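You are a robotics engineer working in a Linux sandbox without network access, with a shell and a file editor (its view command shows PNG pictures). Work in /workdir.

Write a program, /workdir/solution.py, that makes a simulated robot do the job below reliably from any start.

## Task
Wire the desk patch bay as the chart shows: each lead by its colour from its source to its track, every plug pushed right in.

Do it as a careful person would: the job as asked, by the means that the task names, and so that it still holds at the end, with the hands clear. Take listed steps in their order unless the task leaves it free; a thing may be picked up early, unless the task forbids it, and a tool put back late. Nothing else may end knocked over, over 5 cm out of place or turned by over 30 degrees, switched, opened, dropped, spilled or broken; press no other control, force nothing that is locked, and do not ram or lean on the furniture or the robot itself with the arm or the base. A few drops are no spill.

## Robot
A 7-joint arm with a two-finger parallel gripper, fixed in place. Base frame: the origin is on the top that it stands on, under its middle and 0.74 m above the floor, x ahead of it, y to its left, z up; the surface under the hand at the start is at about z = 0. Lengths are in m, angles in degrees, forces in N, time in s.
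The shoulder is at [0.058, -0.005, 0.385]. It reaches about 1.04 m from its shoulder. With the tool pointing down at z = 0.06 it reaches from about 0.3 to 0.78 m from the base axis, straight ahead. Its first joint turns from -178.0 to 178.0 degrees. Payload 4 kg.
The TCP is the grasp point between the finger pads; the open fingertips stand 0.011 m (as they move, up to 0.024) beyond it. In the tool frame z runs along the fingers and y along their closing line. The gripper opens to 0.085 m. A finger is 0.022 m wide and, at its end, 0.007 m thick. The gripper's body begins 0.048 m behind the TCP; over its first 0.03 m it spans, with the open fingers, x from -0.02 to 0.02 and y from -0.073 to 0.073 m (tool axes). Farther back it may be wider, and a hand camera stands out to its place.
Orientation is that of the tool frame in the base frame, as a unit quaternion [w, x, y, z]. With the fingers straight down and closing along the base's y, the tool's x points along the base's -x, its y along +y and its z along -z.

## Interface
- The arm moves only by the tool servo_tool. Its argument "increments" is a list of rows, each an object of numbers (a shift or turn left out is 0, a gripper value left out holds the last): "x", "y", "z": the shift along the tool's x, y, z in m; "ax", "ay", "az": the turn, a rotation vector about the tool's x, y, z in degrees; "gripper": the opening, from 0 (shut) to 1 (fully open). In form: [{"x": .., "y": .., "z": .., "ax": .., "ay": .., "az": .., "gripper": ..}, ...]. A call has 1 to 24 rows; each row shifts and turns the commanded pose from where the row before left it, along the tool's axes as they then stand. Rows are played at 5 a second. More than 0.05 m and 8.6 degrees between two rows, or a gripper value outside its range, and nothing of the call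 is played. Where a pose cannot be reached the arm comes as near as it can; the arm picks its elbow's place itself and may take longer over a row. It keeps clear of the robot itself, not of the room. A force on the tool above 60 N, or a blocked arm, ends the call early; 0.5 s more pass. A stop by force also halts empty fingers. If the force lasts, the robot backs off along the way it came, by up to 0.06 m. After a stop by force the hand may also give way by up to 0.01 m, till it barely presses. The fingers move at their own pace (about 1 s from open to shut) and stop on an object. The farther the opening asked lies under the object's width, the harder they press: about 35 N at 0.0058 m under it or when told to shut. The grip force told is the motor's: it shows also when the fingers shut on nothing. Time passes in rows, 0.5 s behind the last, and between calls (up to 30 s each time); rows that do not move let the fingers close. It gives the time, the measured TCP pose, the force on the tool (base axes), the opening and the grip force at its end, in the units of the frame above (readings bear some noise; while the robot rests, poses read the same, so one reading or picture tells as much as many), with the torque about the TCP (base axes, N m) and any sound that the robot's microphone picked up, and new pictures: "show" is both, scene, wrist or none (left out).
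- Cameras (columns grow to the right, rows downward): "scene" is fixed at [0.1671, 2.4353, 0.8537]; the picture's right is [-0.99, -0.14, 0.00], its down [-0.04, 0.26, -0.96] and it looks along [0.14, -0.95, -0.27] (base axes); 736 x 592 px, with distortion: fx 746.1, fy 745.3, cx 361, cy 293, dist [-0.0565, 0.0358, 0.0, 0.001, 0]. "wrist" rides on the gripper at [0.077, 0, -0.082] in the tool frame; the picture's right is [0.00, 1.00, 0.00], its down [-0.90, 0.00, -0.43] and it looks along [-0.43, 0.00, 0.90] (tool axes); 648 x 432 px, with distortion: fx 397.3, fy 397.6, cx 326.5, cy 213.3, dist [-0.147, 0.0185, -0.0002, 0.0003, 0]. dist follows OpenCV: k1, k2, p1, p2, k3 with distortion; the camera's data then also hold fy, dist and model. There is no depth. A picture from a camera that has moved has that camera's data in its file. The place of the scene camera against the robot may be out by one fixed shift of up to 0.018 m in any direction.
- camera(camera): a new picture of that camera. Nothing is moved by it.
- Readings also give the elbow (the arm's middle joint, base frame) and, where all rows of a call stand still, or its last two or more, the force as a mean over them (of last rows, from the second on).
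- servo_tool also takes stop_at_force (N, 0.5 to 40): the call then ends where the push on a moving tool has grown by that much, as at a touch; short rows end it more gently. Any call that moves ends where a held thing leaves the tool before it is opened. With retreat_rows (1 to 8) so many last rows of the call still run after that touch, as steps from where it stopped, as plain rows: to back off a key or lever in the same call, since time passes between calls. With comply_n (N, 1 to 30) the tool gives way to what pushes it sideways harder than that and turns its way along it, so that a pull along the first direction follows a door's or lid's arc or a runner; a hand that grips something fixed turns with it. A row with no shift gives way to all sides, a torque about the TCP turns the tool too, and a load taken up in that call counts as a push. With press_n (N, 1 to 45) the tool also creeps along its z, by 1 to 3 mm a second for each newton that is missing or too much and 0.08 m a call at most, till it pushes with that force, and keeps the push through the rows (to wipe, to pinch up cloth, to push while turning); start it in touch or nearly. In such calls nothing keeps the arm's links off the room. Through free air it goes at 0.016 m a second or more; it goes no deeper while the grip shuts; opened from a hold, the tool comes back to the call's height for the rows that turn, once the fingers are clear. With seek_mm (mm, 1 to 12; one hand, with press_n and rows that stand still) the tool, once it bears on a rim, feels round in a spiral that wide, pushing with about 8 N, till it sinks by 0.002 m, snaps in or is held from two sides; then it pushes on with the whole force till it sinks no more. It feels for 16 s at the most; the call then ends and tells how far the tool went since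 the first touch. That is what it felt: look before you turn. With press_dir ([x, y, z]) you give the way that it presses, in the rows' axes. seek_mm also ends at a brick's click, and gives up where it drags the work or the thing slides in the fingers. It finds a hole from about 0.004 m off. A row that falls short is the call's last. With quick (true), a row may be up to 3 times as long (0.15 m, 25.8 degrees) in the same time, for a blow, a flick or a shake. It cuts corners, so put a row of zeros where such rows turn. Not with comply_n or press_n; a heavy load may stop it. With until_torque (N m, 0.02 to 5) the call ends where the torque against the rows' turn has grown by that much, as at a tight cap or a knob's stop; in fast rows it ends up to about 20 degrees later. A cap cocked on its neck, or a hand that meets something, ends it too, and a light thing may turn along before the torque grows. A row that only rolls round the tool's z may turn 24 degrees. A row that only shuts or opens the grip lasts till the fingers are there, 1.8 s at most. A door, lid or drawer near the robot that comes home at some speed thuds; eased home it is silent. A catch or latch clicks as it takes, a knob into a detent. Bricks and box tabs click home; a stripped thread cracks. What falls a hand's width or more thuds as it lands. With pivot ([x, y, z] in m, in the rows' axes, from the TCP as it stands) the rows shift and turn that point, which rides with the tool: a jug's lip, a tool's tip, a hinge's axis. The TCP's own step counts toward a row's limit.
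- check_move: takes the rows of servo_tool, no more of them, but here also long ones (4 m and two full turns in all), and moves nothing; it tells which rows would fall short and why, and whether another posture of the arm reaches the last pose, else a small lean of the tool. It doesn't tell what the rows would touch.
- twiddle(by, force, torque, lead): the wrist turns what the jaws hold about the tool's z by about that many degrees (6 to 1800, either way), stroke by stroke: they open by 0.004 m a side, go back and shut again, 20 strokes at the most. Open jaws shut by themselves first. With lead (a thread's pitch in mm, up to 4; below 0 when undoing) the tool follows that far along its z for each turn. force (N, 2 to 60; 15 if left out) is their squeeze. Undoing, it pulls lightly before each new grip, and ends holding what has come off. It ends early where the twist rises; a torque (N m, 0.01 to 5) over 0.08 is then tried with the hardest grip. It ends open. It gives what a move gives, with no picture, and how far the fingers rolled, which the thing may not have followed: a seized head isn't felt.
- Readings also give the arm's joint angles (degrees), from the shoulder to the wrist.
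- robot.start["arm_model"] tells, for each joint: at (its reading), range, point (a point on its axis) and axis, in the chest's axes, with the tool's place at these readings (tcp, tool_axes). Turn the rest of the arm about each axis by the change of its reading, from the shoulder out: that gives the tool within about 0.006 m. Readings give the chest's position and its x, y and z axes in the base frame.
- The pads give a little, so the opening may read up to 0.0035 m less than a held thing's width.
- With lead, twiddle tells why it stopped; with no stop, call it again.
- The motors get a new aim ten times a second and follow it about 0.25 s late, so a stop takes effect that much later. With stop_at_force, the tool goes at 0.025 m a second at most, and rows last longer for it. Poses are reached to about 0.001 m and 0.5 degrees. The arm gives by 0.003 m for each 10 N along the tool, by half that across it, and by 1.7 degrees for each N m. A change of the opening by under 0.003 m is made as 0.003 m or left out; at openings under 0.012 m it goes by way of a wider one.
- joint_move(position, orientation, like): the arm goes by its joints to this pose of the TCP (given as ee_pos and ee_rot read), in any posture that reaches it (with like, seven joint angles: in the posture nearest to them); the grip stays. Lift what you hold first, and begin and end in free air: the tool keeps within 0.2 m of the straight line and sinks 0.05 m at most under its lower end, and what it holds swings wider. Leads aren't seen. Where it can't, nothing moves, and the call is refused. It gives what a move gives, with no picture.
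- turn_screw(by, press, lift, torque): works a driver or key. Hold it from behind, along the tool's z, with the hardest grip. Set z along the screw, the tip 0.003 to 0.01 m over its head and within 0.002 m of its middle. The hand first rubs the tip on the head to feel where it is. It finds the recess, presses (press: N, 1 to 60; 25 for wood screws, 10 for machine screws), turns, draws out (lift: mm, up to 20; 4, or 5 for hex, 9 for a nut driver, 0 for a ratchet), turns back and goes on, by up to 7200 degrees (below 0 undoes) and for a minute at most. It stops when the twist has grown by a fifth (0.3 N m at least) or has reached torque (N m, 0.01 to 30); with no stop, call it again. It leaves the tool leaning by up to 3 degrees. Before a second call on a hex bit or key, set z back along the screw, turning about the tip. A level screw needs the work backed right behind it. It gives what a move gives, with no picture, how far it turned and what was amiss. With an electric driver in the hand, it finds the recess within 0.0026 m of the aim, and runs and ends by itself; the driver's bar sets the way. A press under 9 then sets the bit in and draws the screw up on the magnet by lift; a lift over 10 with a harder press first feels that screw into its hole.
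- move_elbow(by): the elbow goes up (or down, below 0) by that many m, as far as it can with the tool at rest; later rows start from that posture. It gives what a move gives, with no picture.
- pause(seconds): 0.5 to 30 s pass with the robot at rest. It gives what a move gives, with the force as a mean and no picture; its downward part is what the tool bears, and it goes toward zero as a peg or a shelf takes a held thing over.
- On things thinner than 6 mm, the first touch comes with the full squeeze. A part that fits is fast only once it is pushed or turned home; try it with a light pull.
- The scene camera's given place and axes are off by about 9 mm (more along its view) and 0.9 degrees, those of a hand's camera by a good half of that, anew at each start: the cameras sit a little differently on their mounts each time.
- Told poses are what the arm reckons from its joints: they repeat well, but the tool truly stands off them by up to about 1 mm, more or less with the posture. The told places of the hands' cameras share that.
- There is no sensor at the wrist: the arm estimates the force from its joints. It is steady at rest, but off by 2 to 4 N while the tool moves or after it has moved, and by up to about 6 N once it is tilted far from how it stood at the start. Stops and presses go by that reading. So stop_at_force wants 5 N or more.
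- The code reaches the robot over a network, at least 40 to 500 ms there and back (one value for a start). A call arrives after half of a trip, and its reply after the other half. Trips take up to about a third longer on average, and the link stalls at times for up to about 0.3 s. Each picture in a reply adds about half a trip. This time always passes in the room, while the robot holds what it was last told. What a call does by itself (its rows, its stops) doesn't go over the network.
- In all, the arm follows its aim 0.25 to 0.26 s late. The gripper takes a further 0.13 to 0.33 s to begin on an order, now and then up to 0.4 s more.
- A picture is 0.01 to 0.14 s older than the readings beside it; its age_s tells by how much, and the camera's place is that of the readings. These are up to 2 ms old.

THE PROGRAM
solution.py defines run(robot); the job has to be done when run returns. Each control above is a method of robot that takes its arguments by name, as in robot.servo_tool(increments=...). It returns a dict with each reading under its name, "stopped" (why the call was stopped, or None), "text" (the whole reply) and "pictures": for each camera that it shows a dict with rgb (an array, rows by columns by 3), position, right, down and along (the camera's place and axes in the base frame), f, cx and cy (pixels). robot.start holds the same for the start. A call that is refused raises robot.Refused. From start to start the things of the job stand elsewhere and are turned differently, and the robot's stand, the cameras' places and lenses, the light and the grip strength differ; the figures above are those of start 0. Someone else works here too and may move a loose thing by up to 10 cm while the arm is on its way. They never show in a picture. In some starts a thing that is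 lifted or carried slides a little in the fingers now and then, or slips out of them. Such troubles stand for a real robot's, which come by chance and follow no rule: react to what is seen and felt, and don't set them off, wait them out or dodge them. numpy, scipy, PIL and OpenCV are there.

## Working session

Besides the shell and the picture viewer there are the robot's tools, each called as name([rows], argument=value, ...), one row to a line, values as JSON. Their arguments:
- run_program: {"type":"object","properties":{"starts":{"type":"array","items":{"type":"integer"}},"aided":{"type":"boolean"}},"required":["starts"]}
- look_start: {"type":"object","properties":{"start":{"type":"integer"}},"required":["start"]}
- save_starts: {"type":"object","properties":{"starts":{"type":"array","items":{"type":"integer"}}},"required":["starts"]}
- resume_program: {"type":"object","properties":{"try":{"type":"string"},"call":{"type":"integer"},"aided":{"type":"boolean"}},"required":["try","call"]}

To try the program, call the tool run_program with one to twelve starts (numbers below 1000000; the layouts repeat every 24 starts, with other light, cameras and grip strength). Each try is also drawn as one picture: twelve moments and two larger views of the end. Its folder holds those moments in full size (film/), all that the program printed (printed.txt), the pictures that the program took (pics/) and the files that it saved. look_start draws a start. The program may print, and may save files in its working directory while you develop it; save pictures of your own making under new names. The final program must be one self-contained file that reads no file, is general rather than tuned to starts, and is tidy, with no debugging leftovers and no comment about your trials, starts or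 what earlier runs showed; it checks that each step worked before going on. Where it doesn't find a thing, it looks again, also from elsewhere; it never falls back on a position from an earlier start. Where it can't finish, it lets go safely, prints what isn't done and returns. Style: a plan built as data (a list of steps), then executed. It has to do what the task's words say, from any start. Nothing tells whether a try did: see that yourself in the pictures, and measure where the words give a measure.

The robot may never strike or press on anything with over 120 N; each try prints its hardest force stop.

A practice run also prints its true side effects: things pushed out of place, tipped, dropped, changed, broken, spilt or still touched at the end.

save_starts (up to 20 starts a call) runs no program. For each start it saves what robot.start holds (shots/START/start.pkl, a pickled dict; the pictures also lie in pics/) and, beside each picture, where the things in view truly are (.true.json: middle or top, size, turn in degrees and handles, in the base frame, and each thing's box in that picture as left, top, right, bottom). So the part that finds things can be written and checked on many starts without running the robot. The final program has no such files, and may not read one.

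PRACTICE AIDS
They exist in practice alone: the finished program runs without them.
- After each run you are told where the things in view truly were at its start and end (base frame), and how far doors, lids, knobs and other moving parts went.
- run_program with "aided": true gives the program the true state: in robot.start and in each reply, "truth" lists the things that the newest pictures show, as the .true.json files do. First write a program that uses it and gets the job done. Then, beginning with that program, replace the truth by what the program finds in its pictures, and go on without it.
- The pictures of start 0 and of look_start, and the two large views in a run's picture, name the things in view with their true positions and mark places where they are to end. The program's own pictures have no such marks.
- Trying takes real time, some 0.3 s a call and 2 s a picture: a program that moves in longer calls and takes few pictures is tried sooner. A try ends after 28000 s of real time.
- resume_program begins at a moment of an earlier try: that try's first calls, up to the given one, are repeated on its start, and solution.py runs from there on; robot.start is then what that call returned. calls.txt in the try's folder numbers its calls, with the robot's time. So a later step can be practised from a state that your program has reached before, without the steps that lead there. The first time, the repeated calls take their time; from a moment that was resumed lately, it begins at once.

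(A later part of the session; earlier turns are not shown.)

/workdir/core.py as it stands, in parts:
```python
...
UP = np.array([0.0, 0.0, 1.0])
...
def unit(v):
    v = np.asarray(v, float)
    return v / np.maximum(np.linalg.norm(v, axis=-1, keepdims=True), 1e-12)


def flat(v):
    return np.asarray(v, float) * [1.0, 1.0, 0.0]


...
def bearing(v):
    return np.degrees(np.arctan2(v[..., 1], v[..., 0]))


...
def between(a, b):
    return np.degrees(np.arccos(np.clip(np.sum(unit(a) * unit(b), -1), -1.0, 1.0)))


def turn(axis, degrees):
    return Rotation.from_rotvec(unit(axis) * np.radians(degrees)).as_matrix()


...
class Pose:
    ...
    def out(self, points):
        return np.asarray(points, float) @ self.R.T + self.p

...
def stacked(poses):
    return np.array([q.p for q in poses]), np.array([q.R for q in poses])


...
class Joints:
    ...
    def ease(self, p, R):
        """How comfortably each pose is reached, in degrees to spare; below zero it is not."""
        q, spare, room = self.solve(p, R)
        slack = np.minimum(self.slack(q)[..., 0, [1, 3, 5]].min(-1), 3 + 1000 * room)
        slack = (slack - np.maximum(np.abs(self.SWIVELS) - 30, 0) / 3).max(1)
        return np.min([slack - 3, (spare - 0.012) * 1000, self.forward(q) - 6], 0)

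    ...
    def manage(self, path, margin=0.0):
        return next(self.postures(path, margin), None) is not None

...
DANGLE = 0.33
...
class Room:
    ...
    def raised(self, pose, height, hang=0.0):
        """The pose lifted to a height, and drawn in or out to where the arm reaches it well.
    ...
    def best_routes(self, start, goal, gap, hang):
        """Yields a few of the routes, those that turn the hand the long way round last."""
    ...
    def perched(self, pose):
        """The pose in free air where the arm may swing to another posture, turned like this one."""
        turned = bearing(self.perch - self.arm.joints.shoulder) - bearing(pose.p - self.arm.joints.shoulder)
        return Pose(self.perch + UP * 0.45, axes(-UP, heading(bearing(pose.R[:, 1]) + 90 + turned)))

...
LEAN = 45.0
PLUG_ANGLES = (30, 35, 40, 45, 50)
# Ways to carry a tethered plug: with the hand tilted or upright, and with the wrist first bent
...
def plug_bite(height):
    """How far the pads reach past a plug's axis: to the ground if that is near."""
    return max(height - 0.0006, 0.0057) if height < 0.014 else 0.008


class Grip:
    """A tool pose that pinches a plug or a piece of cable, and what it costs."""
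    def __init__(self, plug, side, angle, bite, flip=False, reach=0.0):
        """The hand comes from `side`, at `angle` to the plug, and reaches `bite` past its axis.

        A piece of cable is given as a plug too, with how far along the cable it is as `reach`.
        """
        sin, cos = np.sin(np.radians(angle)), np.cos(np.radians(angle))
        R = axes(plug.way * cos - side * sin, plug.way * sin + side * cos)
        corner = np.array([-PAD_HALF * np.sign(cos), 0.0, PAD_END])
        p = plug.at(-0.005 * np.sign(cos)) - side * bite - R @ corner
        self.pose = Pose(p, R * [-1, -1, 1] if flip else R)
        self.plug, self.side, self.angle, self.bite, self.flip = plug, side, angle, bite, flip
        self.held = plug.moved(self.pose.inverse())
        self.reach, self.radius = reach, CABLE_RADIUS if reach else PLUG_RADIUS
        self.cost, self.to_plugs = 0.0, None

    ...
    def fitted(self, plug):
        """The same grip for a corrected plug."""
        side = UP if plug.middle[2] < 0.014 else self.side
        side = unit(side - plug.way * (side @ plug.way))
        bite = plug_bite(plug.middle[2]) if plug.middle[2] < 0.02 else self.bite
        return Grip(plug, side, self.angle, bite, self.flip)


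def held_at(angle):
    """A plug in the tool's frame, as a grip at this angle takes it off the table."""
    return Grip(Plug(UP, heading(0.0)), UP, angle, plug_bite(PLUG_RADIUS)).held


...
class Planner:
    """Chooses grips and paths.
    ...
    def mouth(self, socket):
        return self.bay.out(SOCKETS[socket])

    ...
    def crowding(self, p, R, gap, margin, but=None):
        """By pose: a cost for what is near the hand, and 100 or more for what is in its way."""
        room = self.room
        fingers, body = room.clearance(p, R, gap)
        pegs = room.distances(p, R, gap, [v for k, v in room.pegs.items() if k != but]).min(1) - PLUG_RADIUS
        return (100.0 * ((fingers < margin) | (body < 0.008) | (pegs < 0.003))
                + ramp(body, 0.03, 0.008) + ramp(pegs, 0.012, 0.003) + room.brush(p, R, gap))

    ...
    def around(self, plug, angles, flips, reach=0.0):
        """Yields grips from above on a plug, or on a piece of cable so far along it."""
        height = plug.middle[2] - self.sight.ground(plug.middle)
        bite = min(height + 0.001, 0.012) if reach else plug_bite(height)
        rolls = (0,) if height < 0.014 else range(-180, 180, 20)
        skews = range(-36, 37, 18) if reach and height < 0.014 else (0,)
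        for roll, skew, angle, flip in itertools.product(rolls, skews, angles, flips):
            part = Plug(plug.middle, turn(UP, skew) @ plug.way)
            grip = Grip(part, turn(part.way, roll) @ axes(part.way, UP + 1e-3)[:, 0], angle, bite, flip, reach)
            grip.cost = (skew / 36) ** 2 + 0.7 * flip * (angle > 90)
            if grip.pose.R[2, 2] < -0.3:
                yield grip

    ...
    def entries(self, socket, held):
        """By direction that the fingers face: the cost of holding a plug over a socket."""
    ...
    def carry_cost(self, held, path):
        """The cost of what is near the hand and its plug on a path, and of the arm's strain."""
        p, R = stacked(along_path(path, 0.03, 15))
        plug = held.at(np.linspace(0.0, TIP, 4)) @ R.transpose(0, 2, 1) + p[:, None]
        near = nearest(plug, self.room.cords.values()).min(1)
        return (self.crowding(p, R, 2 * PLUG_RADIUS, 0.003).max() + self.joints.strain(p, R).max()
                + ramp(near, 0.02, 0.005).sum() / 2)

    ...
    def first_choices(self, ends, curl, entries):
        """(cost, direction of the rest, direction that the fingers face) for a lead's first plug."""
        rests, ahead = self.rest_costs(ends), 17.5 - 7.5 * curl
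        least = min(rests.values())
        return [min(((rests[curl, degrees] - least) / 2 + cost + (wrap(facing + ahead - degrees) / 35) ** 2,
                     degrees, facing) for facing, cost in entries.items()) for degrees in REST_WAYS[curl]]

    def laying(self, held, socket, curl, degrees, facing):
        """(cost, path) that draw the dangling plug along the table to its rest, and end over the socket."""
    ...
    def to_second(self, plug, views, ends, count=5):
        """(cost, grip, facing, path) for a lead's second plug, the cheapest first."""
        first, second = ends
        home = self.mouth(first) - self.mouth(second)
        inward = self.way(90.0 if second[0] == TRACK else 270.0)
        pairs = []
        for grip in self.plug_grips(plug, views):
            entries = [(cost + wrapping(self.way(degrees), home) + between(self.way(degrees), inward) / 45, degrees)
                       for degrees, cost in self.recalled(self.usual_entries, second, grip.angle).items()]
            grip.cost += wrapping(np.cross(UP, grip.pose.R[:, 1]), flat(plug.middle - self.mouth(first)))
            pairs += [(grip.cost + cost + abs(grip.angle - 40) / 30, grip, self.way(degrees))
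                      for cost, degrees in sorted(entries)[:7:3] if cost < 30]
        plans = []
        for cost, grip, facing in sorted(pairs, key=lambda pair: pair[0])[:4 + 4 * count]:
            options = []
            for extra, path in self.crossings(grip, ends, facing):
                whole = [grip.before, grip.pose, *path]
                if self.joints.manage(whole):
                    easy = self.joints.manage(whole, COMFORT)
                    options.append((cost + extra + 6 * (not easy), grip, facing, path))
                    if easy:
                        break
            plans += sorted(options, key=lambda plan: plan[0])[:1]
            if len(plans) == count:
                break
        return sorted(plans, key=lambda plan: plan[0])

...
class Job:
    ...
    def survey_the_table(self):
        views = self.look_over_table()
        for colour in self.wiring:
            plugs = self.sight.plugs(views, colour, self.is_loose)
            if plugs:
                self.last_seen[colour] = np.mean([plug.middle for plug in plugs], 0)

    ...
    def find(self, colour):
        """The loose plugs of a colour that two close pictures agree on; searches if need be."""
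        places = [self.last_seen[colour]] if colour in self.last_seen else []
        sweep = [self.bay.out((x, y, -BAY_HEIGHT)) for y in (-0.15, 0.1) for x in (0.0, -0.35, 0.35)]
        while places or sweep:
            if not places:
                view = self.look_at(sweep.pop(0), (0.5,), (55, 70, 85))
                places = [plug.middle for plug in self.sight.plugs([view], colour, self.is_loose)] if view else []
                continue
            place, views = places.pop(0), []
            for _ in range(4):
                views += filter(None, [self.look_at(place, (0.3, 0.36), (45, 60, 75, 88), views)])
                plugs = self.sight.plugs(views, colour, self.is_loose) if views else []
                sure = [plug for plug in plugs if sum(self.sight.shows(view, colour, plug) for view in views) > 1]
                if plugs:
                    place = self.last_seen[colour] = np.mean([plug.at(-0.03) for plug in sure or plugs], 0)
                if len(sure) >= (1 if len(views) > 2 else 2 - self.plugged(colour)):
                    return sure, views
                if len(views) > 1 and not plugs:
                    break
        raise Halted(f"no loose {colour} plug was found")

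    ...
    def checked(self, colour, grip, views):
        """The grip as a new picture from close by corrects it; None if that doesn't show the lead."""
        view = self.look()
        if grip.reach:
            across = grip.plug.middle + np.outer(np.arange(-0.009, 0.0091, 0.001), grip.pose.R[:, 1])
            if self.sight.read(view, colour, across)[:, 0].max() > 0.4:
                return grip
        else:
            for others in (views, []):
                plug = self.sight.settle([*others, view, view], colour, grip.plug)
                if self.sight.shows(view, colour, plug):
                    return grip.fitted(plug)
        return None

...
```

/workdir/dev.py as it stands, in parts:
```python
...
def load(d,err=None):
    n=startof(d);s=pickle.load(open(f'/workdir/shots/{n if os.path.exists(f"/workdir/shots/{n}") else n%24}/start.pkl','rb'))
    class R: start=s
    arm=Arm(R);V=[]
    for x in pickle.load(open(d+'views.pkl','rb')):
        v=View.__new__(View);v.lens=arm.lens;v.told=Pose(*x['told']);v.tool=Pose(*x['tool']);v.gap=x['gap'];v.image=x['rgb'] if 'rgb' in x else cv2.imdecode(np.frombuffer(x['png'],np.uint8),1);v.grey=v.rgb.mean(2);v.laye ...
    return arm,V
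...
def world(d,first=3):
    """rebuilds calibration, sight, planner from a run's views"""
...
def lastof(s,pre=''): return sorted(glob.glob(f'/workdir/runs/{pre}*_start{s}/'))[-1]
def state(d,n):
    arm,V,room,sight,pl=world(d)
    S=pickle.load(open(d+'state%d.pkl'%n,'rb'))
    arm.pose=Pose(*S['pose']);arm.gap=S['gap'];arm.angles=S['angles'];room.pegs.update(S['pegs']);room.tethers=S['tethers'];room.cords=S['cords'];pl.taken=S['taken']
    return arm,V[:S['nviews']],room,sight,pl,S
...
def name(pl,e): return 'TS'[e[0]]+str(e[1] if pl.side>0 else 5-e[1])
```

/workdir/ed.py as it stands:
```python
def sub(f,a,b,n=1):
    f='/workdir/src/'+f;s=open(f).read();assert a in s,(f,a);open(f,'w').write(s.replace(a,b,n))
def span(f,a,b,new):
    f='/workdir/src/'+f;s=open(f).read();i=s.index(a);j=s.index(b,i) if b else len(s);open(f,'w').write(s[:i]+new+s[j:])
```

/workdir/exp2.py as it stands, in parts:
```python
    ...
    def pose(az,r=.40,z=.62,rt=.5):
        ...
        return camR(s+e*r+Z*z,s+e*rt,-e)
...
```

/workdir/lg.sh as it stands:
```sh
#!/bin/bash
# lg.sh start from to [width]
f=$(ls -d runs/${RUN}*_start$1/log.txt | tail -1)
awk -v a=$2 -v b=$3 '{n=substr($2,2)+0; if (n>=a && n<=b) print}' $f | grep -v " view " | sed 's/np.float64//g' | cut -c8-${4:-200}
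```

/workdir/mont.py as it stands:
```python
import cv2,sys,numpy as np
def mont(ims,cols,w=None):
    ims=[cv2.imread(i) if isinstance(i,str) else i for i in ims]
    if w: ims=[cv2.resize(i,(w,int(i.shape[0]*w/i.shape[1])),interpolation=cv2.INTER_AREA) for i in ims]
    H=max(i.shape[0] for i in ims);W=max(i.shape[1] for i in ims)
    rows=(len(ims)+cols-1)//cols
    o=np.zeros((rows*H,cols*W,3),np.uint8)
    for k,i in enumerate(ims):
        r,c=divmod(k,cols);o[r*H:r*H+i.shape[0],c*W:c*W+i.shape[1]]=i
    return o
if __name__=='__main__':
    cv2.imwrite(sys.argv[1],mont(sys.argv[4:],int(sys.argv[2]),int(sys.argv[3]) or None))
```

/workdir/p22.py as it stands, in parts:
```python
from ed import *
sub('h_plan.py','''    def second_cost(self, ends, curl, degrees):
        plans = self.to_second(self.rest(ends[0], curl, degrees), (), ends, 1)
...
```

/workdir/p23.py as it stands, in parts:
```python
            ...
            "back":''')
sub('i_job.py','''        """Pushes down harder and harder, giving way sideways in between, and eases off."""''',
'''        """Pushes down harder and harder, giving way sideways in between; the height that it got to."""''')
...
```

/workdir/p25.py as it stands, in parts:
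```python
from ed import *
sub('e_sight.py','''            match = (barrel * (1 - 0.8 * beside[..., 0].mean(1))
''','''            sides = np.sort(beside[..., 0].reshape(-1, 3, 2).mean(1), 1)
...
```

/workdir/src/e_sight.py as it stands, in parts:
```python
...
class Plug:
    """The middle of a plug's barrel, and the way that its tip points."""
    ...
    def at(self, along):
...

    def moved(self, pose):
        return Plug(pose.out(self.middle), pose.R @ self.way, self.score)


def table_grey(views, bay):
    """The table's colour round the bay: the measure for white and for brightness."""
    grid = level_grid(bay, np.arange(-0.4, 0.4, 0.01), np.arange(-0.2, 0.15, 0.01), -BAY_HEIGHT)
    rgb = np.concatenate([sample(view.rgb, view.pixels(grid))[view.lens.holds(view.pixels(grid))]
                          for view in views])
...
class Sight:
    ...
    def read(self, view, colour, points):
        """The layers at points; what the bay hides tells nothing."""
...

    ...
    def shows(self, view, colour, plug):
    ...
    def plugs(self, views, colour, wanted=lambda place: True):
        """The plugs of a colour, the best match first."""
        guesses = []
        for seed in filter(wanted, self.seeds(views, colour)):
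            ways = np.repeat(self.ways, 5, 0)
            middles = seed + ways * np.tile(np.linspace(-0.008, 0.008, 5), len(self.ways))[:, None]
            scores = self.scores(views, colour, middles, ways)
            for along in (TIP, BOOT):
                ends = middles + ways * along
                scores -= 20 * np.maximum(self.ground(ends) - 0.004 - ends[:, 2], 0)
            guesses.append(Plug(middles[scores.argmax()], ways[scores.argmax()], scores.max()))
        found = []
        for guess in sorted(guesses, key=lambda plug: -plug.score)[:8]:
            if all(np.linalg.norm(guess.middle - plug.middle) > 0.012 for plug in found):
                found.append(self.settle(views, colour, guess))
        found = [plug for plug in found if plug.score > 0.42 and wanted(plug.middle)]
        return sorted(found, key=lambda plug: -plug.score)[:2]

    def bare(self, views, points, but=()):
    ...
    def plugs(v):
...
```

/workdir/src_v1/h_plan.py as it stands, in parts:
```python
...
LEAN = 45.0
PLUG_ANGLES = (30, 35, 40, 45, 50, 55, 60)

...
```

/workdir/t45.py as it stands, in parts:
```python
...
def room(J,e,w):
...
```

```bash
cd /workdir && ./build.sh && cp core.py core_old.py && cat > p26.py <<'P'
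from ed import *
sub('e_sight.py','''        return Plug(pose.out(self.middle), pose.R @ self.way, self.score)
''','''        return Plug(pose.out(self.middle), pose.R @ self.way, self.score)

    def skewed(self, degrees):
        """The plug as fingers that shut on it askew will turn it."""
        way = turn(UP, degrees) @ self.way
        return Plug(self.at(-0.004) + 0.004 * way, way, self.score)
''')
sub('e_sight.py','''        found = [plug for plug in found if plug.score > 0.42 and wanted(plug.middle)]
        return sorted(found, key=lambda plug: -plug.score)[:2]
''','''        found = sorted((plug for plug in found if wanted(plug.middle)), key=lambda plug: -plug.score)
        return [plug for plug in found[:3] if plug.score > max(0.42, 0.66 * found[0].score)]
''')
sub('i_job.py','''                sure = [plug for plug in plugs if sum(self.sight.shows(view, colour, plug) for view in views) > 1]
''','''                sure = [plug for plug in plugs if sum(self.sight.shows(view, colour, plug) for view in views) > 1][:2]
''')
sub('i_job.py','for plug in sure or plugs], 0)','for plug in sure or plugs[:2]], 0)')
sub('i_job.py','np.mean([plug.middle for plug in plugs], 0)','np.mean([plug.middle for plug in plugs[:2]], 0)')
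sub('h_plan.py','PLUG_ANGLES = (30, 35, 40, 45, 50)','PLUG_ANGLES = (30, 35, 40, 45, 50, 55, 60)')
sub('h_plan.py','self.cost, self.to_plugs = 0.0, None','self.cost, self.skew, self.to_plugs = 0.0, 0, None')
span('h_plan.py','''        """The same grip for a corrected plug."""''','''

def held_at''','''        """The same grip for a corrected plug."""
        plug = plug.skewed(self.skew)
        side = UP if plug.middle[2] < 0.014 else self.side
        side = unit(side - plug.way * (side @ plug.way))
        bite = plug_bite(plug.middle[2]) if plug.middle[2] < 0.02 else self.bite
        grip = Grip(plug, side, self.angle, bite, self.flip)
        grip.skew = self.skew
        return grip
''')
sub('h_plan.py','''        skews = range(-36, 37, 18) if reach and height < 0.014 else (0,)
        for roll, skew, angle, flip in itertools.product(rolls, skews, angles, flips):
            part = Plug(plug.middle, turn(UP, skew) @ plug.way)
''','''        skews = np.arange(-2, 3) * (18 if reach else 13) if height < 0.014 else (0,)
        for roll, skew, angle, flip in itertools.product(rolls, skews, angles, flips):
            part = plug.skewed(skew)
''')
sub('h_plan.py','grip.cost = (skew / 36) ** 2 + 0.7 * flip * (angle > 90)','grip.skew, grip.cost = skew, (skew / (36 if reach else 18)) ** 2 + 0.7 * flip * (angle > 90)')
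sub('i_job.py','colour, grip.plug)\n                if self.sight.shows','colour, grip.plug.skewed(-grip.skew))\n                if self.sight.shows')
sub('h_plan.py','(body < 0.008) | (pegs < 0.003))','(body < min(10 * margin, 0.008)) | (pegs < 0.003))')
sub('h_plan.py','pairs += [(grip.cost + cost + abs(grip.angle - 40) / 30, grip,','grip.cost += abs(grip.angle - 40) / 30 + max(grip.angle - 50, 0) / 3\n            pairs += [(grip.cost + cost, grip,')
P
python3 p26.py && ./build.sh && cat > t74.py <<'P'
from dev import *
import re,sys,core_old
for pre,s in [x.split(':') for x in sys.argv[1:]]:
    d=lastof(s,pre);L=open(d+'log.txt').read().split('\n');arm,V,room,sight,pl=world(d);del V
    old=core_old.Planner(room,sight)
    W=eval(re.search(r'(\{.*\})',[l for l in L if ' bay [' in l][0])[1])
    ns=sorted(int(f.split('state')[1][:-4]) for f in glob.glob(d+'state*.pkl'));seen=[]
    for m in (re.search(r'#(\d+) > straighten (\w+) Plug\(\[(.*?)\] \[(.*?)\]',l) for l in L):
        if not m: continue
        n=int(m[1]);plug=Plug(*(np.array(x.split(),float) for x in m.groups()[2:]))
        if any(np.linalg.norm(plug.middle-q.middle)<.015 and between(plug.way,q.way)<12 for q in seen): continue
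        seen.append(plug)
        S=pickle.load(open(d+'state%d.pkl'%max(k for k in ns if k<=n),'rb'));room.pegs.clear();room.pegs.update(S['pegs']);room.cords=S['cords'];room.tethers=S['tethers']
        E=tuple(sorted(zip((0,1),W[m[2]]),key=pl.nearness,reverse=True));o=[]
        for P in (old,pl):
            P.known.clear();t=time.time();r=P.to_second(plug,(),E,2)
            o.append(' '.join('%.0f/a%d/s%d'%(x[0],x[1].angle,getattr(x[1],'skew',0)) for x in r).ljust(26))
        c=(plug.middle-flat(pl.mouth(E[0])))@pl.bay.R*[pl.side,1,1]
        print(s,n,name(pl,E[0]),'r%d D%d h%d z%d'%(np.linalg.norm(c[:2])*1000,bearing(c)%360,bearing(plug.way@pl.bay.R*[pl.side,1,1])%360,c[2]*1000),'|',' | '.join(o),flush=True)
P
(timeout 560 python3 t74.py 045:43 045:41 043:13 043:18 > o1.txt 2>&1 & timeout 560 python3 t74.py 045:45 045:31 045:46 043:9 043:2 > o2.txt 2>&1; wait); cat o1.txt o2.txt
```

```text
43 346 S1 r154 D259 h299 z6 |                            | 10/a60/s-13 11/a60/s-13   
43 367 S1 r149 D273 h304 z8 |                            | 11/a60/s-13 11/a60/s-13   
43 430 S1 r149 D279 h310 z6 |                            | 12/a60/s-26 12/a60/s-26   
43 523 S1 r157 D284 h317 z7 |                            | 14/a60/s-26 14/a60/s-26   
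43 730 S1 r177 D287 h326 z6 |                            | 9/a60/s0 15/a60/s0        
43 1124 S3 r198 D274 h233 z9 |                            | 13/a55/s13 13/a55/s0      
43 1154 S3 r190 D270 h331 z8 |                            | 20/a50/s26 20/a50/s26     
43 1193 S3 r194 D284 h348 z11 |                            | 13/a50/s13 13/a50/s13     
43 1301 S3 r184 D276 h330 z9 |                            | 27/a60/s26 33/a60/s26     
43 2716 S1 r147 D273 h313 z8 |                            |                           
43 2830 S1 r167 D278 h321 z6 |                            | 34/a60/s13 34/a60/s13     
43 2897 S3 r163 D303 h232 z6 |                            |                           
43 2937 S3 r157 D301 h221 z15 |                            |                           
43 3077 S3 r199 D267 h233 z9 |                            | 20/a60/s-13 20/a55/s-13   
43 3153 S3 r198 D268 h252 z10 |                            | 26/a60/s-26 28/a60/s-26   
43 3295 S5 r149 D253 h225 z10 |                            |                           
43 3331 S5 r213 D270 h246 z6 |                            | 14/a35/s-13 14/a35/s-13   
43 3356 S5 r224 D261 h244 z7 |                            | 7/a50/s26 8/a50/s26       
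43 3485 S1 r172 D265 h260 z9 |                            |                           
43 3508 S1 r185 D257 h256 z8 |                            | 26/a60/s-13 27/a60/s-26   
43 3536 S1 r170 D232 h213 z10 |                            | 34/a60/s0 35/a60/s0       
41 564 S3 r185 D298 h334 z10 |                            | 12/a50/s0 12/a50/s0       
41 684 S3 r148 D274 h224 z7 |                            | 20/a60/s26 21/a60/s26     
41 745 S3 r140 D266 h216 z8 |                            |                           
41 782 S3 r127 D267 h172 z8 |                            |                           
41 804 S3 r128 D265 h165 z11 |                            |                           
41 1546 T5 r166 D258 h290 z12 | 12/a50/s0 12/a50/s0        | 10/a50/s-13 10/a50/s-13   
41 1576 T5 r154 D232 h195 z12 |                            | 18/a50/s26 19/a45/s26     
13 204 S1 r196 D244 h297 z6 |                            | 4/a50/s-13 4/a50/s-13     
13 232 S1 r150 D271 h340 z11 |                            | 12/a50/s26 12/a50/s26     
13 271 S1 r167 D278 h335 z8 |                            | 11/a55/s0 11/a55/s0       
18 839 T4 r219 D254 h204 z8 |                            | 15/a30/s-13 18/a35/s-13   
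18 867 T4 r231 D234 h190 z7 |                            | 15/a35/s-26 16/a35/s-26   
18 928 T4 r233 D244 h199 z6 |                            | 16/a35/s-26 16/a35/s-13   
18 952 T4 r236 D254 h213 z6 |                            | 17/a35/s-13 17/a40/s-13   
18 1308 T5 r222 D261 h217 z8 |                            | 16/a35/s-13 17/a35/s-13   
18 1329 T5 r229 D249 h211 z8 |                            | 23/a30/s-13 24/a30/s-13   
18 1351 T5 r240 D226 h199 z6 |                            | 20/a35/s-13 23/a40/s-13   
18 1388 T5 r239 D235 h204 z7 |                            | 21/a30/s-13 21/a35/s-13   
45 207 S1 r184 D307 h335 z10 |                            |                           
45 236 S1 r217 D304 h323 z11 |                            | 4/a50/s13 4/a50/s13       
45 431 T2 r127 D233 h245 z7 |                            |                           
45 489 T2 r139 D226 h241 z10 |                            | 22/a50/s26 22/a50/s13     
45 532 T2 r116 D239 h263 z9 |                            | 34/a50/s0                 
45 552 T2 r84 D210 h351 z40 |                            |                           
45 629 T2 r110 D247 h264 z10 | 24/a50/s0                  | 24/a50/s0 25/a50/s-13     
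45 649 T2 r100 D259 h281 z11 |                            | 26/a50/s-13 26/a50/s0     
45 702 T2 r87 D286 h289 z8 |                            |                           
45 754 T2 r108 D249 h246 z13 |                            | 25/a45/s13 26/a50/s13     
45 781 T2 r97 D258 h264 z12 |                            | 28/a50/s26 30/a50/s-13    
45 871 T2 r129 D238 h229 z10 |                            |                           
45 1298 T4 r212 D209 h180 z9 |                            | 12/a45/s13 13/a50/s13     
45 1935 T2 r95 D259 h257 z7 |                            |                           
45 1956 T2 r146 D241 h230 z10 |                            | 32/a40/s26 34/a35/s26     
45 2024 T2 r92 D273 h294 z7 |                            |                           
45 2048 T2 r163 D245 h245 z9 | 39/a45/s0                  | 24/a40/s-26 28/a40/s-26   
45 2072 T2 r128 D258 h273 z11 |                            | 28/a40/s-26 31/a40/s-26   
45 2139 T2 r180 D241 h233 z7 | 34/a40/s0 37/a40/s0        | 34/a40/s0 35/a40/s26      
31 338 T2 r238 D256 h235 z9 | 10/a45/s0 11/a40/s0        | 10/a45/s0 11/a40/s0       
31 540 S3 r191 D297 h330 z8 |                            | 22/a55/s0 23/a60/s0       
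31 837 T4 r51 D296 h209 z38 |                            |                           
31 872 T4 r229 D275 h355 z11 | 9/a45/s0 10/a45/s0         | 9/a45/s-13 9/a45/s0       
31 1767 T5 r89 D227 h150 z17 | 32/a45/s0 32/a45/s0        | 32/a45/s0 32/a45/s0       
31 1796 T5 r107 D250 h193 z9 |                            |                           
31 1916 T5 r131 D259 h217 z7 |                            | 6/a45/s13 7/a45/s13       
46 649 S3 r143 D310 h359 z8 |                            |                           
46 701 S3 r186 D325 h3 z8 |                            |                           
46 783 S3 r162 D314 h359 z8 |                            |                           
46 838 S3 r179 D316 h358 z7 |                            |                           
46 861 S3 r216 D310 h339 z7 |                            | 7/a50/s-26 7/a45/s-26     
46 1596 T5 r248 D204 h196 z10 |                            | 8/a50/s-13 8/a50/s-13     
9 382 T2 r121 D234 h273 z10 |                            | 18/a50/s13 19/a50/s26     
9 432 T2 r136 D231 h265 z12 |                            | 14/a50/s26 16/a50/s13     
9 473 T2 r112 D245 h284 z12 | 17/a50/s0 32/a50/s0        | 12/a50/s13 13/a45/s13     
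9 530 T2 r91 D260 h301 z8 |                            |                           
9 743 S3 r207 D260 h269 z23 |                            |                           
9 1288 T5 r230 D251 h210 z7 |                            | 26/a30/s-13 27/a30/s-13   
9 1309 T5 r234 D233 h190 z6 |                            | 22/a35/s-26 23/a40/s-26   
9 1376 T5 r239 D243 h202 z6 |                            | 12/a45/s-26 13/a35/s-13   
9 1401 T5 r228 D239 h197 z6 |                            | 13/a40/s-26 14/a35/s-26   
2 193 S1 r175 D284 h323 z11 |                            | 3/a50/s0 9/a50/s0         
2 404 T2 r214 D243 h200 z12 | 12/a30/s0 12/a30/s0        | 9/a40/s-13 9/a45/s-13     
2 851 T4 r196 D198 h168 z7 |                            |                           
2 1504 T5 r79 D168 h132 z60 |                            |                           
2 1599 T5 r11 D13 h243 z81 |                            |                           
2 1708 T5 r45 D261 h2 z28 |                            |                           
2 1754 T5 r41 D292 h217 z6 |                            |                           
2 1784 T5 r42 D271 h7 z47 |                            |                           
2 1819 T5 r66 D322 h11 z9 |                            |                           
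2 1847 T5 r51 D295 h8 z9 |                            |                           
2 1895 T5 r94 D240 h85 z17 | 30/a35/s0 30/a35/s0        | 30/a35/s0 30/a35/s0       
2 1929 T5 r168 D243 h180 z13 |                            |                           
```

```bash
cd /workdir && RUN=045 ./lg.sh 31 905 932 210; echo; RUN=045 ./lg.sh 31 1314 1335 230 | uniq; echo; RUN=045 ./lg.sh 31 1395 1420 230 | uniq; echo;  RUN=045 ./lg.sh 43 1830 1905 200 | uniq; RUN=045 ./lg.sh 43 1000 1015 200 | uniq
```

```text
#907 checked Plug([0.3527 0.3717 0.0065] [-0.88  0.48 -0.  ] 0.91) err [-0.8  0.4 -0.5] tilt 89/90
#909 checked Plug([0.3537 0.3709 0.0068] [-0.88  0.48 -0.02] 0.91) err [ 0.2  0.6 -0.4] tilt 88/90
#914 in hand Plug([ 0.0028 -0.001   0.0281] [0.84 0.02 0.54] 3.88) 0.0129 err [-1.1 -0.5 -0.8] tilt 97/97
#921 > insert [1, 2] [-0.57   0.822  0.   ] 
#922 in hand Plug([0.0025 0.0012 0.0277] [0.88 0.01 0.48] 3.56) 0.0129 err [-0.9 -0.2  0.2] tilt 3/2
#924 in hand Plug([0.0026 0.0013 0.0274] [0.87 0.   0.49] 3.74) 0.0129 err [-0.6 -0.7 -0.2] tilt 0/2
#926 STOP stopped in row 11: the arm was blocked (forearm on something outside); [0.5395, 0.1587, 0.1134] [3.2, 2.0, 0.4]
#926 ! insert a move was stopped: stopped in row 11: the arm was blocked (forearm on something outside); the commanded pose is now the measured one
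#926 > put_down 
#928 STOP stopped in row 2: the arm was blocked (forearm on something outside);  [0.5408, 0.1593, 0.113] [2.2, 2.0, -0.1]
#930 STOP stopped in row 3: the arm was blocked (forearm on something outside);  [0.5397, 0.1592, 0.1149] [4.1, 0.5, -0.8]

#1314 > first_end white 
#1317 plugs white ['Plug([ 0.2537 -0.1259  0.0055] [-0.83  0.55 -0.12] 0.74)err [-3.2 -1.4 -2.9] tilt 83/90', 'Plug([ 0.2966 -0.0978  0.0074] [-0.19  0.95  0.25] 0.72)err [-1.8 -2.4  1.4] tilt 104/94']
#1320 plugs white ['Plug([ 0.2983 -0.0969  0.0107] [-0.25  0.96  0.15] 0.82)err [-0.7 -1.4  3.5] tilt 98/94', 'Plug([ 0.2556 -0.1251  0.0084] [-0.83  0.55 -0.1 ] 0.80)err [-1.3 -0.5  0.2] tilt 84/90']
#1320 found white (0.336 0.071 0.011 h239) (0.387 0.061 0.008 h281)
#1320 traced [('22222222222222222222222', 205), ('22222222222222222222222', -206)]
#1320 curls [-1] {(1, 245): 27.2, (1, 235): 19.8, (1, 255): 27.3, (1, 265): 20.3, (1, 275): 21.1, (1, 225): 13.4, (-1, 278): 9.3, (-1, 268): 8.4, (-1, 288): 9.4, (-1, 258): 6.8} 0.0s
#1320 > take white Grip( a50 c0.7 Plug([ 0.2983 -0.0969  0.0107] [-0.25  0.96  0.15] 1.00)) [V250, V251] [Pose([ 0.302 -0.111  0.085] z[-0.19  0.73 -0.66])] 
#1324 checked Plug([ 0.2983 -0.0968  0.0107] [-0.25  0.96  0.16] 0.90) err [-0.6 -1.3  3.6] tilt 99/94
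#1326 checked Plug([ 0.2975 -0.0945  0.0067] [-0.26  0.97 -0.01] 0.71) err [-1.6  1.1 -2.4] tilt 89/94
#1331 in hand Plug([-0.0053 -0.0012  0.022 ] [ 0.84 -0.    0.55] 4.21) 0.0129 err [-0.1 -0.6 -1.2] tilt 96/95
#1331 to first -1 [] 1.3s
#1331 ! first_end there is no way to the white lead's first socket
#1331 > put_down 
#1332 lanes 144 [[Pose([0.399 0.594 0.38 ] z[ 0.17  0.61 -0.77]), Pose([0.399 0.594 0.33 ] z[ 0.17  0.61 -0.77]), Pose([0.365 0.469 0.03 ] z[ 0.17  0.61 -0.77])]] 3.2s

#1395 joint_move True [39. 27.  0. 70.  0. 25. -4.] [34.  27.  -7.8 70.2  7.8 25.2 -9.7]
#1397 joint_move True [ 39.  27.  -0.  70.  -0. -25.  -4.] [ 42.1  26.4   5.9  70.3   2.3 -24.2  -9.6]
#1401 joint_move True [  29.   21.  -47.   84. -164.  -81.  -18.] [  43.9   17.2  -24.6   84.4 -172.7  -80.2  -10.3]
#1402 joint_move True [  36.   19.  -36.   84. -169.  -81.  -14.] [  44.    17.3  -24.7   84.8 -172.6  -79.7  -10.5]
#1403 joint_move True [  29.   21.  -47.   84. -164.  -81.  -18.] [  43.8   17.1  -24.6   84.7 -172.7  -80.1  -10.7]
#1403 travel failed Pose([0.264 0.377 0.367] z[-0.34  0.75 -0.56])
#1404 joint_move True [  40.   18.  -39.   87. -169.  -80.  -35.] [  49.8   15.6  -24.4   87.1 -173.9  -79.1  -29.9]
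#1405 joint_move True [  36.   19.  -53.   89. -165.  -80.  -60.] [  58.4   13.3  -21.6   89.2 -174.8  -78.6  -49.7]
#1406 joint_move True [  47.   16.  -37.   89. -170.  -79.  -55.] [  58.7   14.1  -21.7   89.1 -174.4  -78.9  -50.1]
#1407 joint_move True [  36.   19.  -53.   89. -165.  -80.  -60.] [  58.2   13.3  -21.8   89.1 -174.8  -78.5  -49.6]
#1407 travel failed Pose([0.146 0.319 0.374] z[-0.27 -0.1  -0.96])
#1411 joint_move True [  63.   13.   -0.   89.   -0.  -25. -110.] [  54.9   13.8  -11.4   88.4   -4.8  -25.  -102.4]
#1413 joint_move True [  63.   13.    0.   89.    0.   25. -110.] [  65.6   13.1    2.6   89.3   -0.7   24.4 -109.1]
#1415 joint_move True [  69.   13.   -0.   89.   -0.   78. -170.] [  76.9   13.3   10.6   88.8   -2.2   78.3 -167.4]
#1416 joint_move True [  73.   13.    5.   89.   -1.   78. -169.] [  76.9   13.3   10.5   88.8   -2.2   78.2 -167.4]
#1417 joint_move True [  69.   13.   -0.   89.   -0.   78. -170.] [  76.8   13.1   10.5   89.    -2.6   77.9 -167.7]
#1417 travel failed Pose([0.186 0.322 0.367] z[-0.57  0.59 -0.56])
#1417 ! first_end there is no way to the white lead's first socket
#1417 > put_down 
#1418 lanes 141 [[Pose([0.399 0.594 0.38 ] z[ 0.17  0.62 -0.77]), Pose([0.399 0.594 0.33 ] z[ 0.17  0.62 -0.77]), Pose([0.365 0.469 0.03 ] z[ 0.17  0.62 -0.77])]] 2.7s
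#1420 joint_move True [ 69.  28.   5.  65.  -1.  87. -77.] [ 63.1  28.2  -4.7  64.7   3.6  87.2 -80. ]

#1830 plugs orange ['Plug([0.0188 0.5453 0.0066] [-0.34  0.94 -0.01] 0.86)', 'Plug([0.0635 0.5774 0.0069] [-0.31  0.95 -0.02] 0.85)']
#1833 plugs orange ['Plug([0.0637 0.5767 0.0069] [-0.33  0.95 -0.02] 0.88)', 'Plug([0.0189 0.545  0.0078] [-0.34  0.94 -0.07] 0.86)']
#1833 found orange (-0.195 -0.247 0.007 h199) (-0.163 -0.292 0.008 h200)
#1836 traced [('33333333332222211233333', -174), ('33333333333333311222222', 183)]
#1836 curls [-1] {(-1, 278): 23.9, (-1, 268): 24.7, (-1, 288): 27.3, (-1, 258): 30.0} 0.0s
#1836 > take orange Grip( a35 c0.4 Plug([0.0189 0.545  0.0078] [-0.34  0.94 -0.07] 1.00)) [V320, V321, V322] [Pose([0.025 0.528 0.085] z[-0.27  0.73 -0.63])] 
#1839 checked Plug([0.0187 0.5458 0.0083] [-0.37  0.92 -0.1 ] 0.89) 
#1841 checked Plug([0.0177 0.5465 0.0066] [-0.33  0.94 -0.01] 0.92) 
#1846 in hand Plug([-0.0042  0.0006  0.0265] [ 0.57 -0.01  0.82] 4.12) 0.0129 
#1846 to first -1 [(4.7, 258, 235, 164), (6.6, 258, 235, 164), (6.8, 258, 235, 129)] 0.8s
#1846 travel failed Pose([0.056 0.337 0.377] z[-0.45  0.06 -0.89])
#1846 travel failed Pose([0.073 0.346 0.374] z[-0.62  0.17 -0.77])
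#1846 travel failed Pose([0.056 0.337 0.377] z[-0.45  0.06 -0.89])
#1846 ! first_end there is no way to the orange lead's first socket
#1846 > put_down 
#1847 lanes 150 [[Pose([-0.064  0.718  0.377] z[-0.4   0.71 -0.58]), Pose([-0.064  0.718  0.327] z[-0.4   0.71 -0.58]), Pose([0.001 0.605 0.027] z[-0.4   0.71 -0.58])]] 2.5s
#1850 joint_move True [92. 35. -8. 52.  4. 91. 15.] [ 88.3  35.8 -16.9  51.9   9.1  91.   11.8]
#1851 joint_move True [100.  43.  -0.  41.   0.  96.  20.] [ 94.2  43.7 -17.   40.5  11.8  96.9  14.5]
#1873 joint_move True [ 58.  25.  -0.  73.   0. -25.  -7.] [ 49.4  25.6 -13.7  72.4  -5.4 -25.5   4.7]
#1875 joint_move True [58. 25.  0. 73.  0. 25. -7.] [61.5 24.7  6.  72.3 -6.2 25.9 -2.3]
#1877 joint_move True [81. 23.  0. 77. 12. 86. 67.] [ 72.7  23.4 -13.3  76.5  16.8  86.7  62.6]
#1883 > first_end orange 
#1886 plugs orange ['Plug([0.0208 0.6641 0.007 ] [-0.59  0.81 -0.03] 0.86)', 'Plug([-0.0134  0.621   0.0068] [-0.39  0.92 -0.02] 0.81)']
#1889 plugs orange ['Plug([0.0207 0.664  0.0066] [-0.58  0.81 -0.  ] 0.91)', 'Plug([-0.011   0.6221  0.0111] [-0.46  0.87 -0.17] 0.88)']
#1889 found orange (-0.282 -0.291 0.007 h215) (-0.240 -0.322 0.011 h208)
#1892 traced [('33333333333333333322222', -176), ('33333333332222233333333', 178)]
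#1892 curls [-1] {(-1, 278): 22.3, (-1, 268): 22.7, (-1, 288): 26.7, (-1, 258): 27.4} 5.0s
#1892 > take orange Grip( a35 c0.2 Plug([-0.011   0.6221  0.0111] [-0.46  0.87 -0.17] 1.00)) [V330, V331, V332] [Pose([-0.003  0.607  0.087] z[-0.33  0.62 -0.71])] 
#1896 checked Plug([-0.0112  0.6228  0.0117] [-0.47  0.86 -0.19] 0.91) 
#1898 checked Plug([-0.0107  0.6221  0.0066] [-0.49  0.87 -0.01] 0.92) 
#1903 in hand Plug([-0.0013  0.0005  0.0238] [0.45 0.   0.89] 4.03) 0.0141 
#1903 to first -1 [(5.2, 258, 235, 163), (7.0, 258, 235, 128), (7.0, 258, 235, 163)] 0.7s
#1903 travel failed Pose([0.057 0.343 0.375] z[-0.51  0.08 -0.86])
#1903 travel failed Pose([0.072 0.353 0.373] z[-0.62  0.03 -0.78])
#1903 ! first_end there is no way to the orange lead's first socket
#1903 > put_down 
#1904 lanes 150 [[Pose([-0.064  0.718  0.377] z[-0.4   0.71 -0.58]), Pose([-0.064  0.718  0.327] z[-0.4   0.71 -0.58]), Pose([0.001 0.605 0.027] z[-0.4   0.71 -0.58])]] 2.4s
#1001 checked Plug([ 0.3392 -0.0609  0.0065] [-0.96 -0.27  0.  ] 0.95) err [-0.4  0.9  0.5] tilt 90/90
#1006 in hand Plug([-0.0048  0.0008  0.0256] [ 0.65 -0.02  0.76] 3.46) 0.0129 err [ 0.1  0.8 -0.6] tilt 90/90
#1006 to first -1 [(0.9, 278, 255, 127), (1.1, 278, 255, 162), (1.4, 278, 255, 162)] 0.6s
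#1006 travel failed Pose([0.046 0.327 0.375] z[-0.49 -0.   -0.87])
#1010 joint_move True [  52.   14.   17.   86.   -4.   78. -155.] [  48.6   13.6   12.3   86.4   -3.4   78.2 -156.3]
#1011 joint_move True [  90.   13.    0.   89.    0.   78. -166.] [  67.2   15.6  -30.2   88.     8.    78.7 -174.1]
#1012 joint_move True [  79.   14.  -15.   88.    4.   78. -170.] [  67.3   16.1  -30.    87.8    7.9   78.8 -174.1]
#1013 joint_move True [  90.   13.    0.   89.    0.   78. -166.] [  67.5   16.   -30.    87.6    8.    78.7 -174.3]
#1013 travel failed Pose([0.06  0.342 0.372] z[-0.67  0.05 -0.75])
#1013 travel failed Pose([0.046 0.327 0.375] z[-0.49 -0.   -0.87])
#1013 ! first_end there is no way to the blue lead's first socket
#1013 > put_down 
#1014 lanes 148 [[Pose([-0.035  0.64   0.378] z[-0.38  0.67 -0.64]), Pose([-0.035  0.64   0.328] z[-0.38  0.67 -0.64]), Pose([0.029 0.527 0.028] z[-0.38  0.67 -0.64])]] 1.9s
```

```bash
cd /workdir && cat > t75.py <<'P'
from dev import *
import re
for s,n in ((43,1846),(43,1013),(31,1417),(31,1331)):
    d=lastof(s,'045');arm,V,room,sight,pl,S=state(d,n);del V
    c,m,w=S['holding'];held=Plug(m,w);E=tuple(sorted(zip((0,1),S['wiring'][c]),key=pl.nearness,reverse=True));J=arm.joints
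    print(s,n,name(pl,E[0]),arm.angles,arm.pose.p)
    ent=pl.entries(E[0],held)
    for curl in ((-1,) if s==43 else (-1,1)):
      for cost,deg,fac in pl.first_choices(E,curl,ent):
        for k,(extra,path) in enumerate(pl.laying(held,E[0],curl,deg,fac)):
            if k%2: continue
            cc=pl.carry_cost(held,path[:-1]);ok=J.manage(path);o=[]
            if ok and cost+cc<50:
                then=[*path[1:],path[-1]+UP*-.04]
                for perch in (room.raised(path[0],.42,DANGLE),room.perched(path[0]),arm.pose):
                    R=list(room.best_routes(perch,path[0],arm.gap,DANGLE));o.append((len(R),sum(J.manage([perch,*r,*then]) for r in R)))
            print('  ',curl,deg,fac,k//2,'%.0f+%.0f'%(cost,cc),ok,path[0].p.round(2),J.ease(*stacked(path[:2])).round(),o)
P
timeout 560 python3 t75.py
```

```text
43 1846 S5 [ 48.9  77.8 -40.6 130.3   8.1 -56.5  55.8] [0.0237 0.5279 0.0832]
   -1 278 255 0 0+1 True [0.05 0.23 0.38] [4. 3.] [(6, 0), (6, 0), (6, 0)]
   -1 278 255 1 0+3 True [0.06 0.25 0.37] [ 5. 10.] [(6, 2), (6, 1), (6, 0)]
   -1 278 255 2 0+5 True [0.07 0.27 0.37] [17. 22.] [(6, 6), (6, 3), (6, 0)]
   -1 268 245 0 1+2 True [0.05 0.29 0.38] [6. 0.] [(6, 0), (6, 0), (6, 0)]
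   -1 268 245 1 1+3 True [0.06 0.3  0.37] [ 6. 11.] [(6, 0), (6, 0), (6, 0)]
   -1 268 245 2 1+5 True [0.07 0.31 0.37] [18. 23.] [(6, 6), (6, 3), (6, 0)]
   -1 288 265 0 0+1 True [0.06 0.18 0.38] [3. 7.] [(6, 0), (6, 3), (6, 0)]
   -1 288 265 1 0+1 True [0.07 0.2  0.37] [3. 8.] [(6, 2), (6, 3), (6, 0)]
   -1 288 265 2 0+3 True [0.07 0.22 0.37] [15. 21.] [(6, 6), (6, 3), (6, 0)]
   -1 258 235 0 2+4 True [0.06 0.34 0.38] [3. 3.] [(6, 0), (6, 0), (6, 0)]
   -1 258 235 1 2+5 True [0.07 0.35 0.37] [ 8. 13.] [(6, 0), (6, 0), (6, 0)]
   -1 258 235 2 2+5 True [0.09 0.36 0.37] [20. 24.] [(6, 4), (6, 3), (6, 0)]
43 1013 S3 [  67.5   16.   -30.    87.6    8.    78.7 -174.3] [0.0588 0.4052 0.4194]
   -1 278 255 0 0+1 True [0.05 0.33 0.38] [5. 5.] [(6, 0), (6, 0), (6, 0)]
   -1 278 255 1 0+2 True [0.06 0.34 0.37] [12. 17.] [(6, 2), (6, 1), (6, 1)]
   -1 278 255 2 0+4 True [0.07 0.36 0.37] [25. 30.] [(6, 6), (6, 3), (6, 2)]
   -1 268 245 0 3+2 True [0.05 0.38 0.38] [3. 7.] [(6, 1), (6, 0), (6, 0)]
   -1 268 245 1 3+3 True [0.06 0.39 0.37] [13. 18.] [(6, 0), (6, 0), (6, 0)]
   -1 268 245 2 3+5 True [0.08 0.41 0.37] [26. 31.] [(6, 4), (6, 3), (6, 2)]
   -1 288 265 0 3+1 True [0.06 0.28 0.38] [4. 3.] [(6, 0), (6, 3), (6, 0)]
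   -1 288 265 1 3+1 True [0.07 0.29 0.37] [11. 16.] [(6, 4), (6, 2), (6, 1)]
   -1 288 265 2 3+4 True [0.07 0.31 0.37] [24. 29.] [(6, 6), (6, 3), (6, 2)]
   -1 258 235 0 2+4 True [0.05 0.43 0.38] [ 5. 10.] [(6, 2), (6, 0), (6, 0)]
   -1 258 235 1 2+5 True [0.07 0.44 0.37] [15. 19.] [(6, 0), (6, 0), (6, 1)]
   -1 258 235 2 2+6 True [0.09 0.45 0.37] [27. 31.] [(6, 4), (6, 2), (6, 1)]
31 1417 T5 [  76.8   13.1   10.5   89.    -2.6   77.9 -167.7] [0.2064 0.3777 0.4195]
   -1 278 215 0 6+1 True [0.15 0.32 0.37] [8. 4.] [(6, 4), (6, 3), (6, 0)]
   -1 278 215 1 6+1 True [0.17 0.32 0.37] [5. 3.] [(6, 0), (6, 0), (6, 0)]
   -1 278 215 2 6+1 True [0.19 0.32 0.37] [13. 17.] [(6, 2), (6, 1), (6, 1)]
   -1 268 210 0 5+1 False [0.18 0.36 0.37] [6. 9.] []
   -1 268 210 1 5+2 False [0.2  0.35 0.37] [-1.  4.] []
   -1 268 210 2 5+1 False [0.22 0.35 0.37] [13. 17.] []
   -1 288 215 0 6+1 True [0.12 0.28 0.37] [3. 7.] [(6, 0), (6, 0), (6, 0)]
   -1 288 215 1 6+1 True [0.14 0.28 0.37] [4. 2.] [(6, 0), (6, 0), (6, 0)]
   -1 288 215 2 6+1 False [0.16 0.29 0.37] [12. 16.] []
   -1 258 210 0 4+1 False [0.23 0.39 0.37] [4. 7.] []
   -1 258 210 1 4+2 False [0.24 0.38 0.37] [-1.  6.] []
   -1 258 210 2 4+1 True [0.26 0.38 0.37] [13. 18.] [(6, 2), (6, 0), (6, 1)]
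   1 245 210 0 3+1 False [0.25 0.41 0.37] [24. 30.] []
   1 245 210 1 3+1 True [0.26 0.39 0.37] [29. 32.] [(6, 6), (6, 3), (6, 3)]
   1 245 210 2 3+101 False [0.25 0.37 0.37] [26. 31.] []
   1 235 210 0 4+1 True [0.3  0.43 0.37] [23. 30.] [(6, 6), (6, 3), (6, 3)]
   1 235 210 1 4+1 True [0.3  0.41 0.37] [30. 34.] [(6, 6), (6, 3), (6, 3)]
   1 235 210 2 4+103 False [0.3  0.39 0.37] [27. 32.] []
   1 255 210 0 4+1 False [0.21 0.38 0.37] [24. 29.] []
   1 255 210 1 4+1 False [0.21 0.36 0.37] [26. 30.] []
   1 255 210 2 4+101 False [0.21 0.34 0.37] [26. 31.] []
   1 265 215 0 4+1 True [0.16 0.35 0.37] [22. 25.] [(6, 6), (6, 3), (6, 3)]
   1 265 215 1 4+1 True [0.17 0.33 0.37] [24. 28.] [(6, 6), (6, 3), (6, 3)]
   1 265 215 2 4+101 False [0.18 0.31 0.37] [24. 30.] []
   1 275 215 0 5+1 True [0.13 0.31 0.37] [18. 21.] [(6, 6), (6, 3), (6, 3)]
   1 275 215 1 5+1 True [0.14 0.29 0.37] [21. 25.] [(6, 6), (6, 3), (6, 3)]
   1 275 215 2 5+101 False [0.15 0.27 0.37] [23. 28.] []
   1 225 210 0 3+1 True [0.36 0.44 0.37] [24. 30.] [(6, 6), (6, 3), (6, 3)]
   1 225 210 1 3+3 True [0.35 0.42 0.37] [32. 35.] [(6, 6), (6, 3), (6, 3)]
   1 225 210 2 3+5 False [0.34 0.4  0.37] [27. 32.] []
31 1331 T5 [-57.8  56.2 -17.5 111.5  -6.7  48.3 154.1] [ 0.3007 -0.1073  0.0869]
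   -1 278 205 0 7+101 False [0.14 0.32 0.37] [3. 7.] []
   -1 278 205 1 7+101 False [0.16 0.32 0.37] [5. 1.] []
   -1 278 205 2 7+101 False [0.18 0.32 0.36] [13. 11.] []
   -1 268 205 0 5+101 False [0.18 0.36 0.37] [8. 5.] []
   -1 268 205 1 5+101 False [0.2  0.35 0.37] [8. 2.] []
   -1 268 205 2 5+101 False [0.22 0.35 0.36] [13. 11.] []
   -1 288 205 0 8+101 False [0.11 0.27 0.37] [-2.  2.] []
   -1 288 205 1 8+101 False [0.13 0.28 0.37] [4. 0.] []
   -1 288 205 2 8+101 False [0.15 0.28 0.36] [14. 11.] []
   -1 258 205 0 4+101 False [0.22 0.39 0.37] [7. 4.] []
   -1 258 205 1 4+101 False [0.24 0.38 0.37] [-3.  2.] []
   -1 258 205 2 4+102 False [0.26 0.38 0.36] [13. 11.] []
   1 245 205 0 4+102 False [0.25 0.41 0.37] [15. 22.] []
   1 245 205 1 4+102 False [0.26 0.39 0.37] [24. 30.] []
   1 245 205 2 4+102 False [0.26 0.37 0.36] [32. 36.] []
   1 235 205 0 5+102 False [0.3  0.43 0.37] [14. 21.] []
   1 235 205 1 5+103 False [0.3  0.41 0.37] [26. 32.] []
   1 235 205 2 5+104 False [0.3  0.39 0.36] [32. 37.] []
   1 255 205 0 5+101 False [0.2  0.39 0.37] [16. 23.] []
   1 255 205 1 5+101 False [0.21 0.37 0.37] [23. 29.] []
   1 255 205 2 5+101 False [0.22 0.35 0.36] [31. 35.] []
   1 265 205 0 5+101 False [0.16 0.35 0.37] [18. 25.] []
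   1 265 205 1 5+101 False [0.17 0.34 0.37] [22. 28.] []
   1 265 205 2 5+101 False [0.18 0.32 0.36] [29. 34.] []
   1 275 205 0 6+101 False [0.13 0.31 0.37] [19. 25.] []
   1 275 205 1 6+101 False [0.14 0.3  0.37] [21. 28.] []
   1 275 205 2 6+101 False [0.15 0.28 0.36] [26. 32.] []
   1 225 205 0 4+3 False [0.36 0.44 0.37] [13. 20.] []
   1 225 205 1 4+4 False [0.35 0.42 0.37] [29. 34.] []
   1 225 205 2 4+108 False [0.35 0.4  0.36] [33. 37.] []
```

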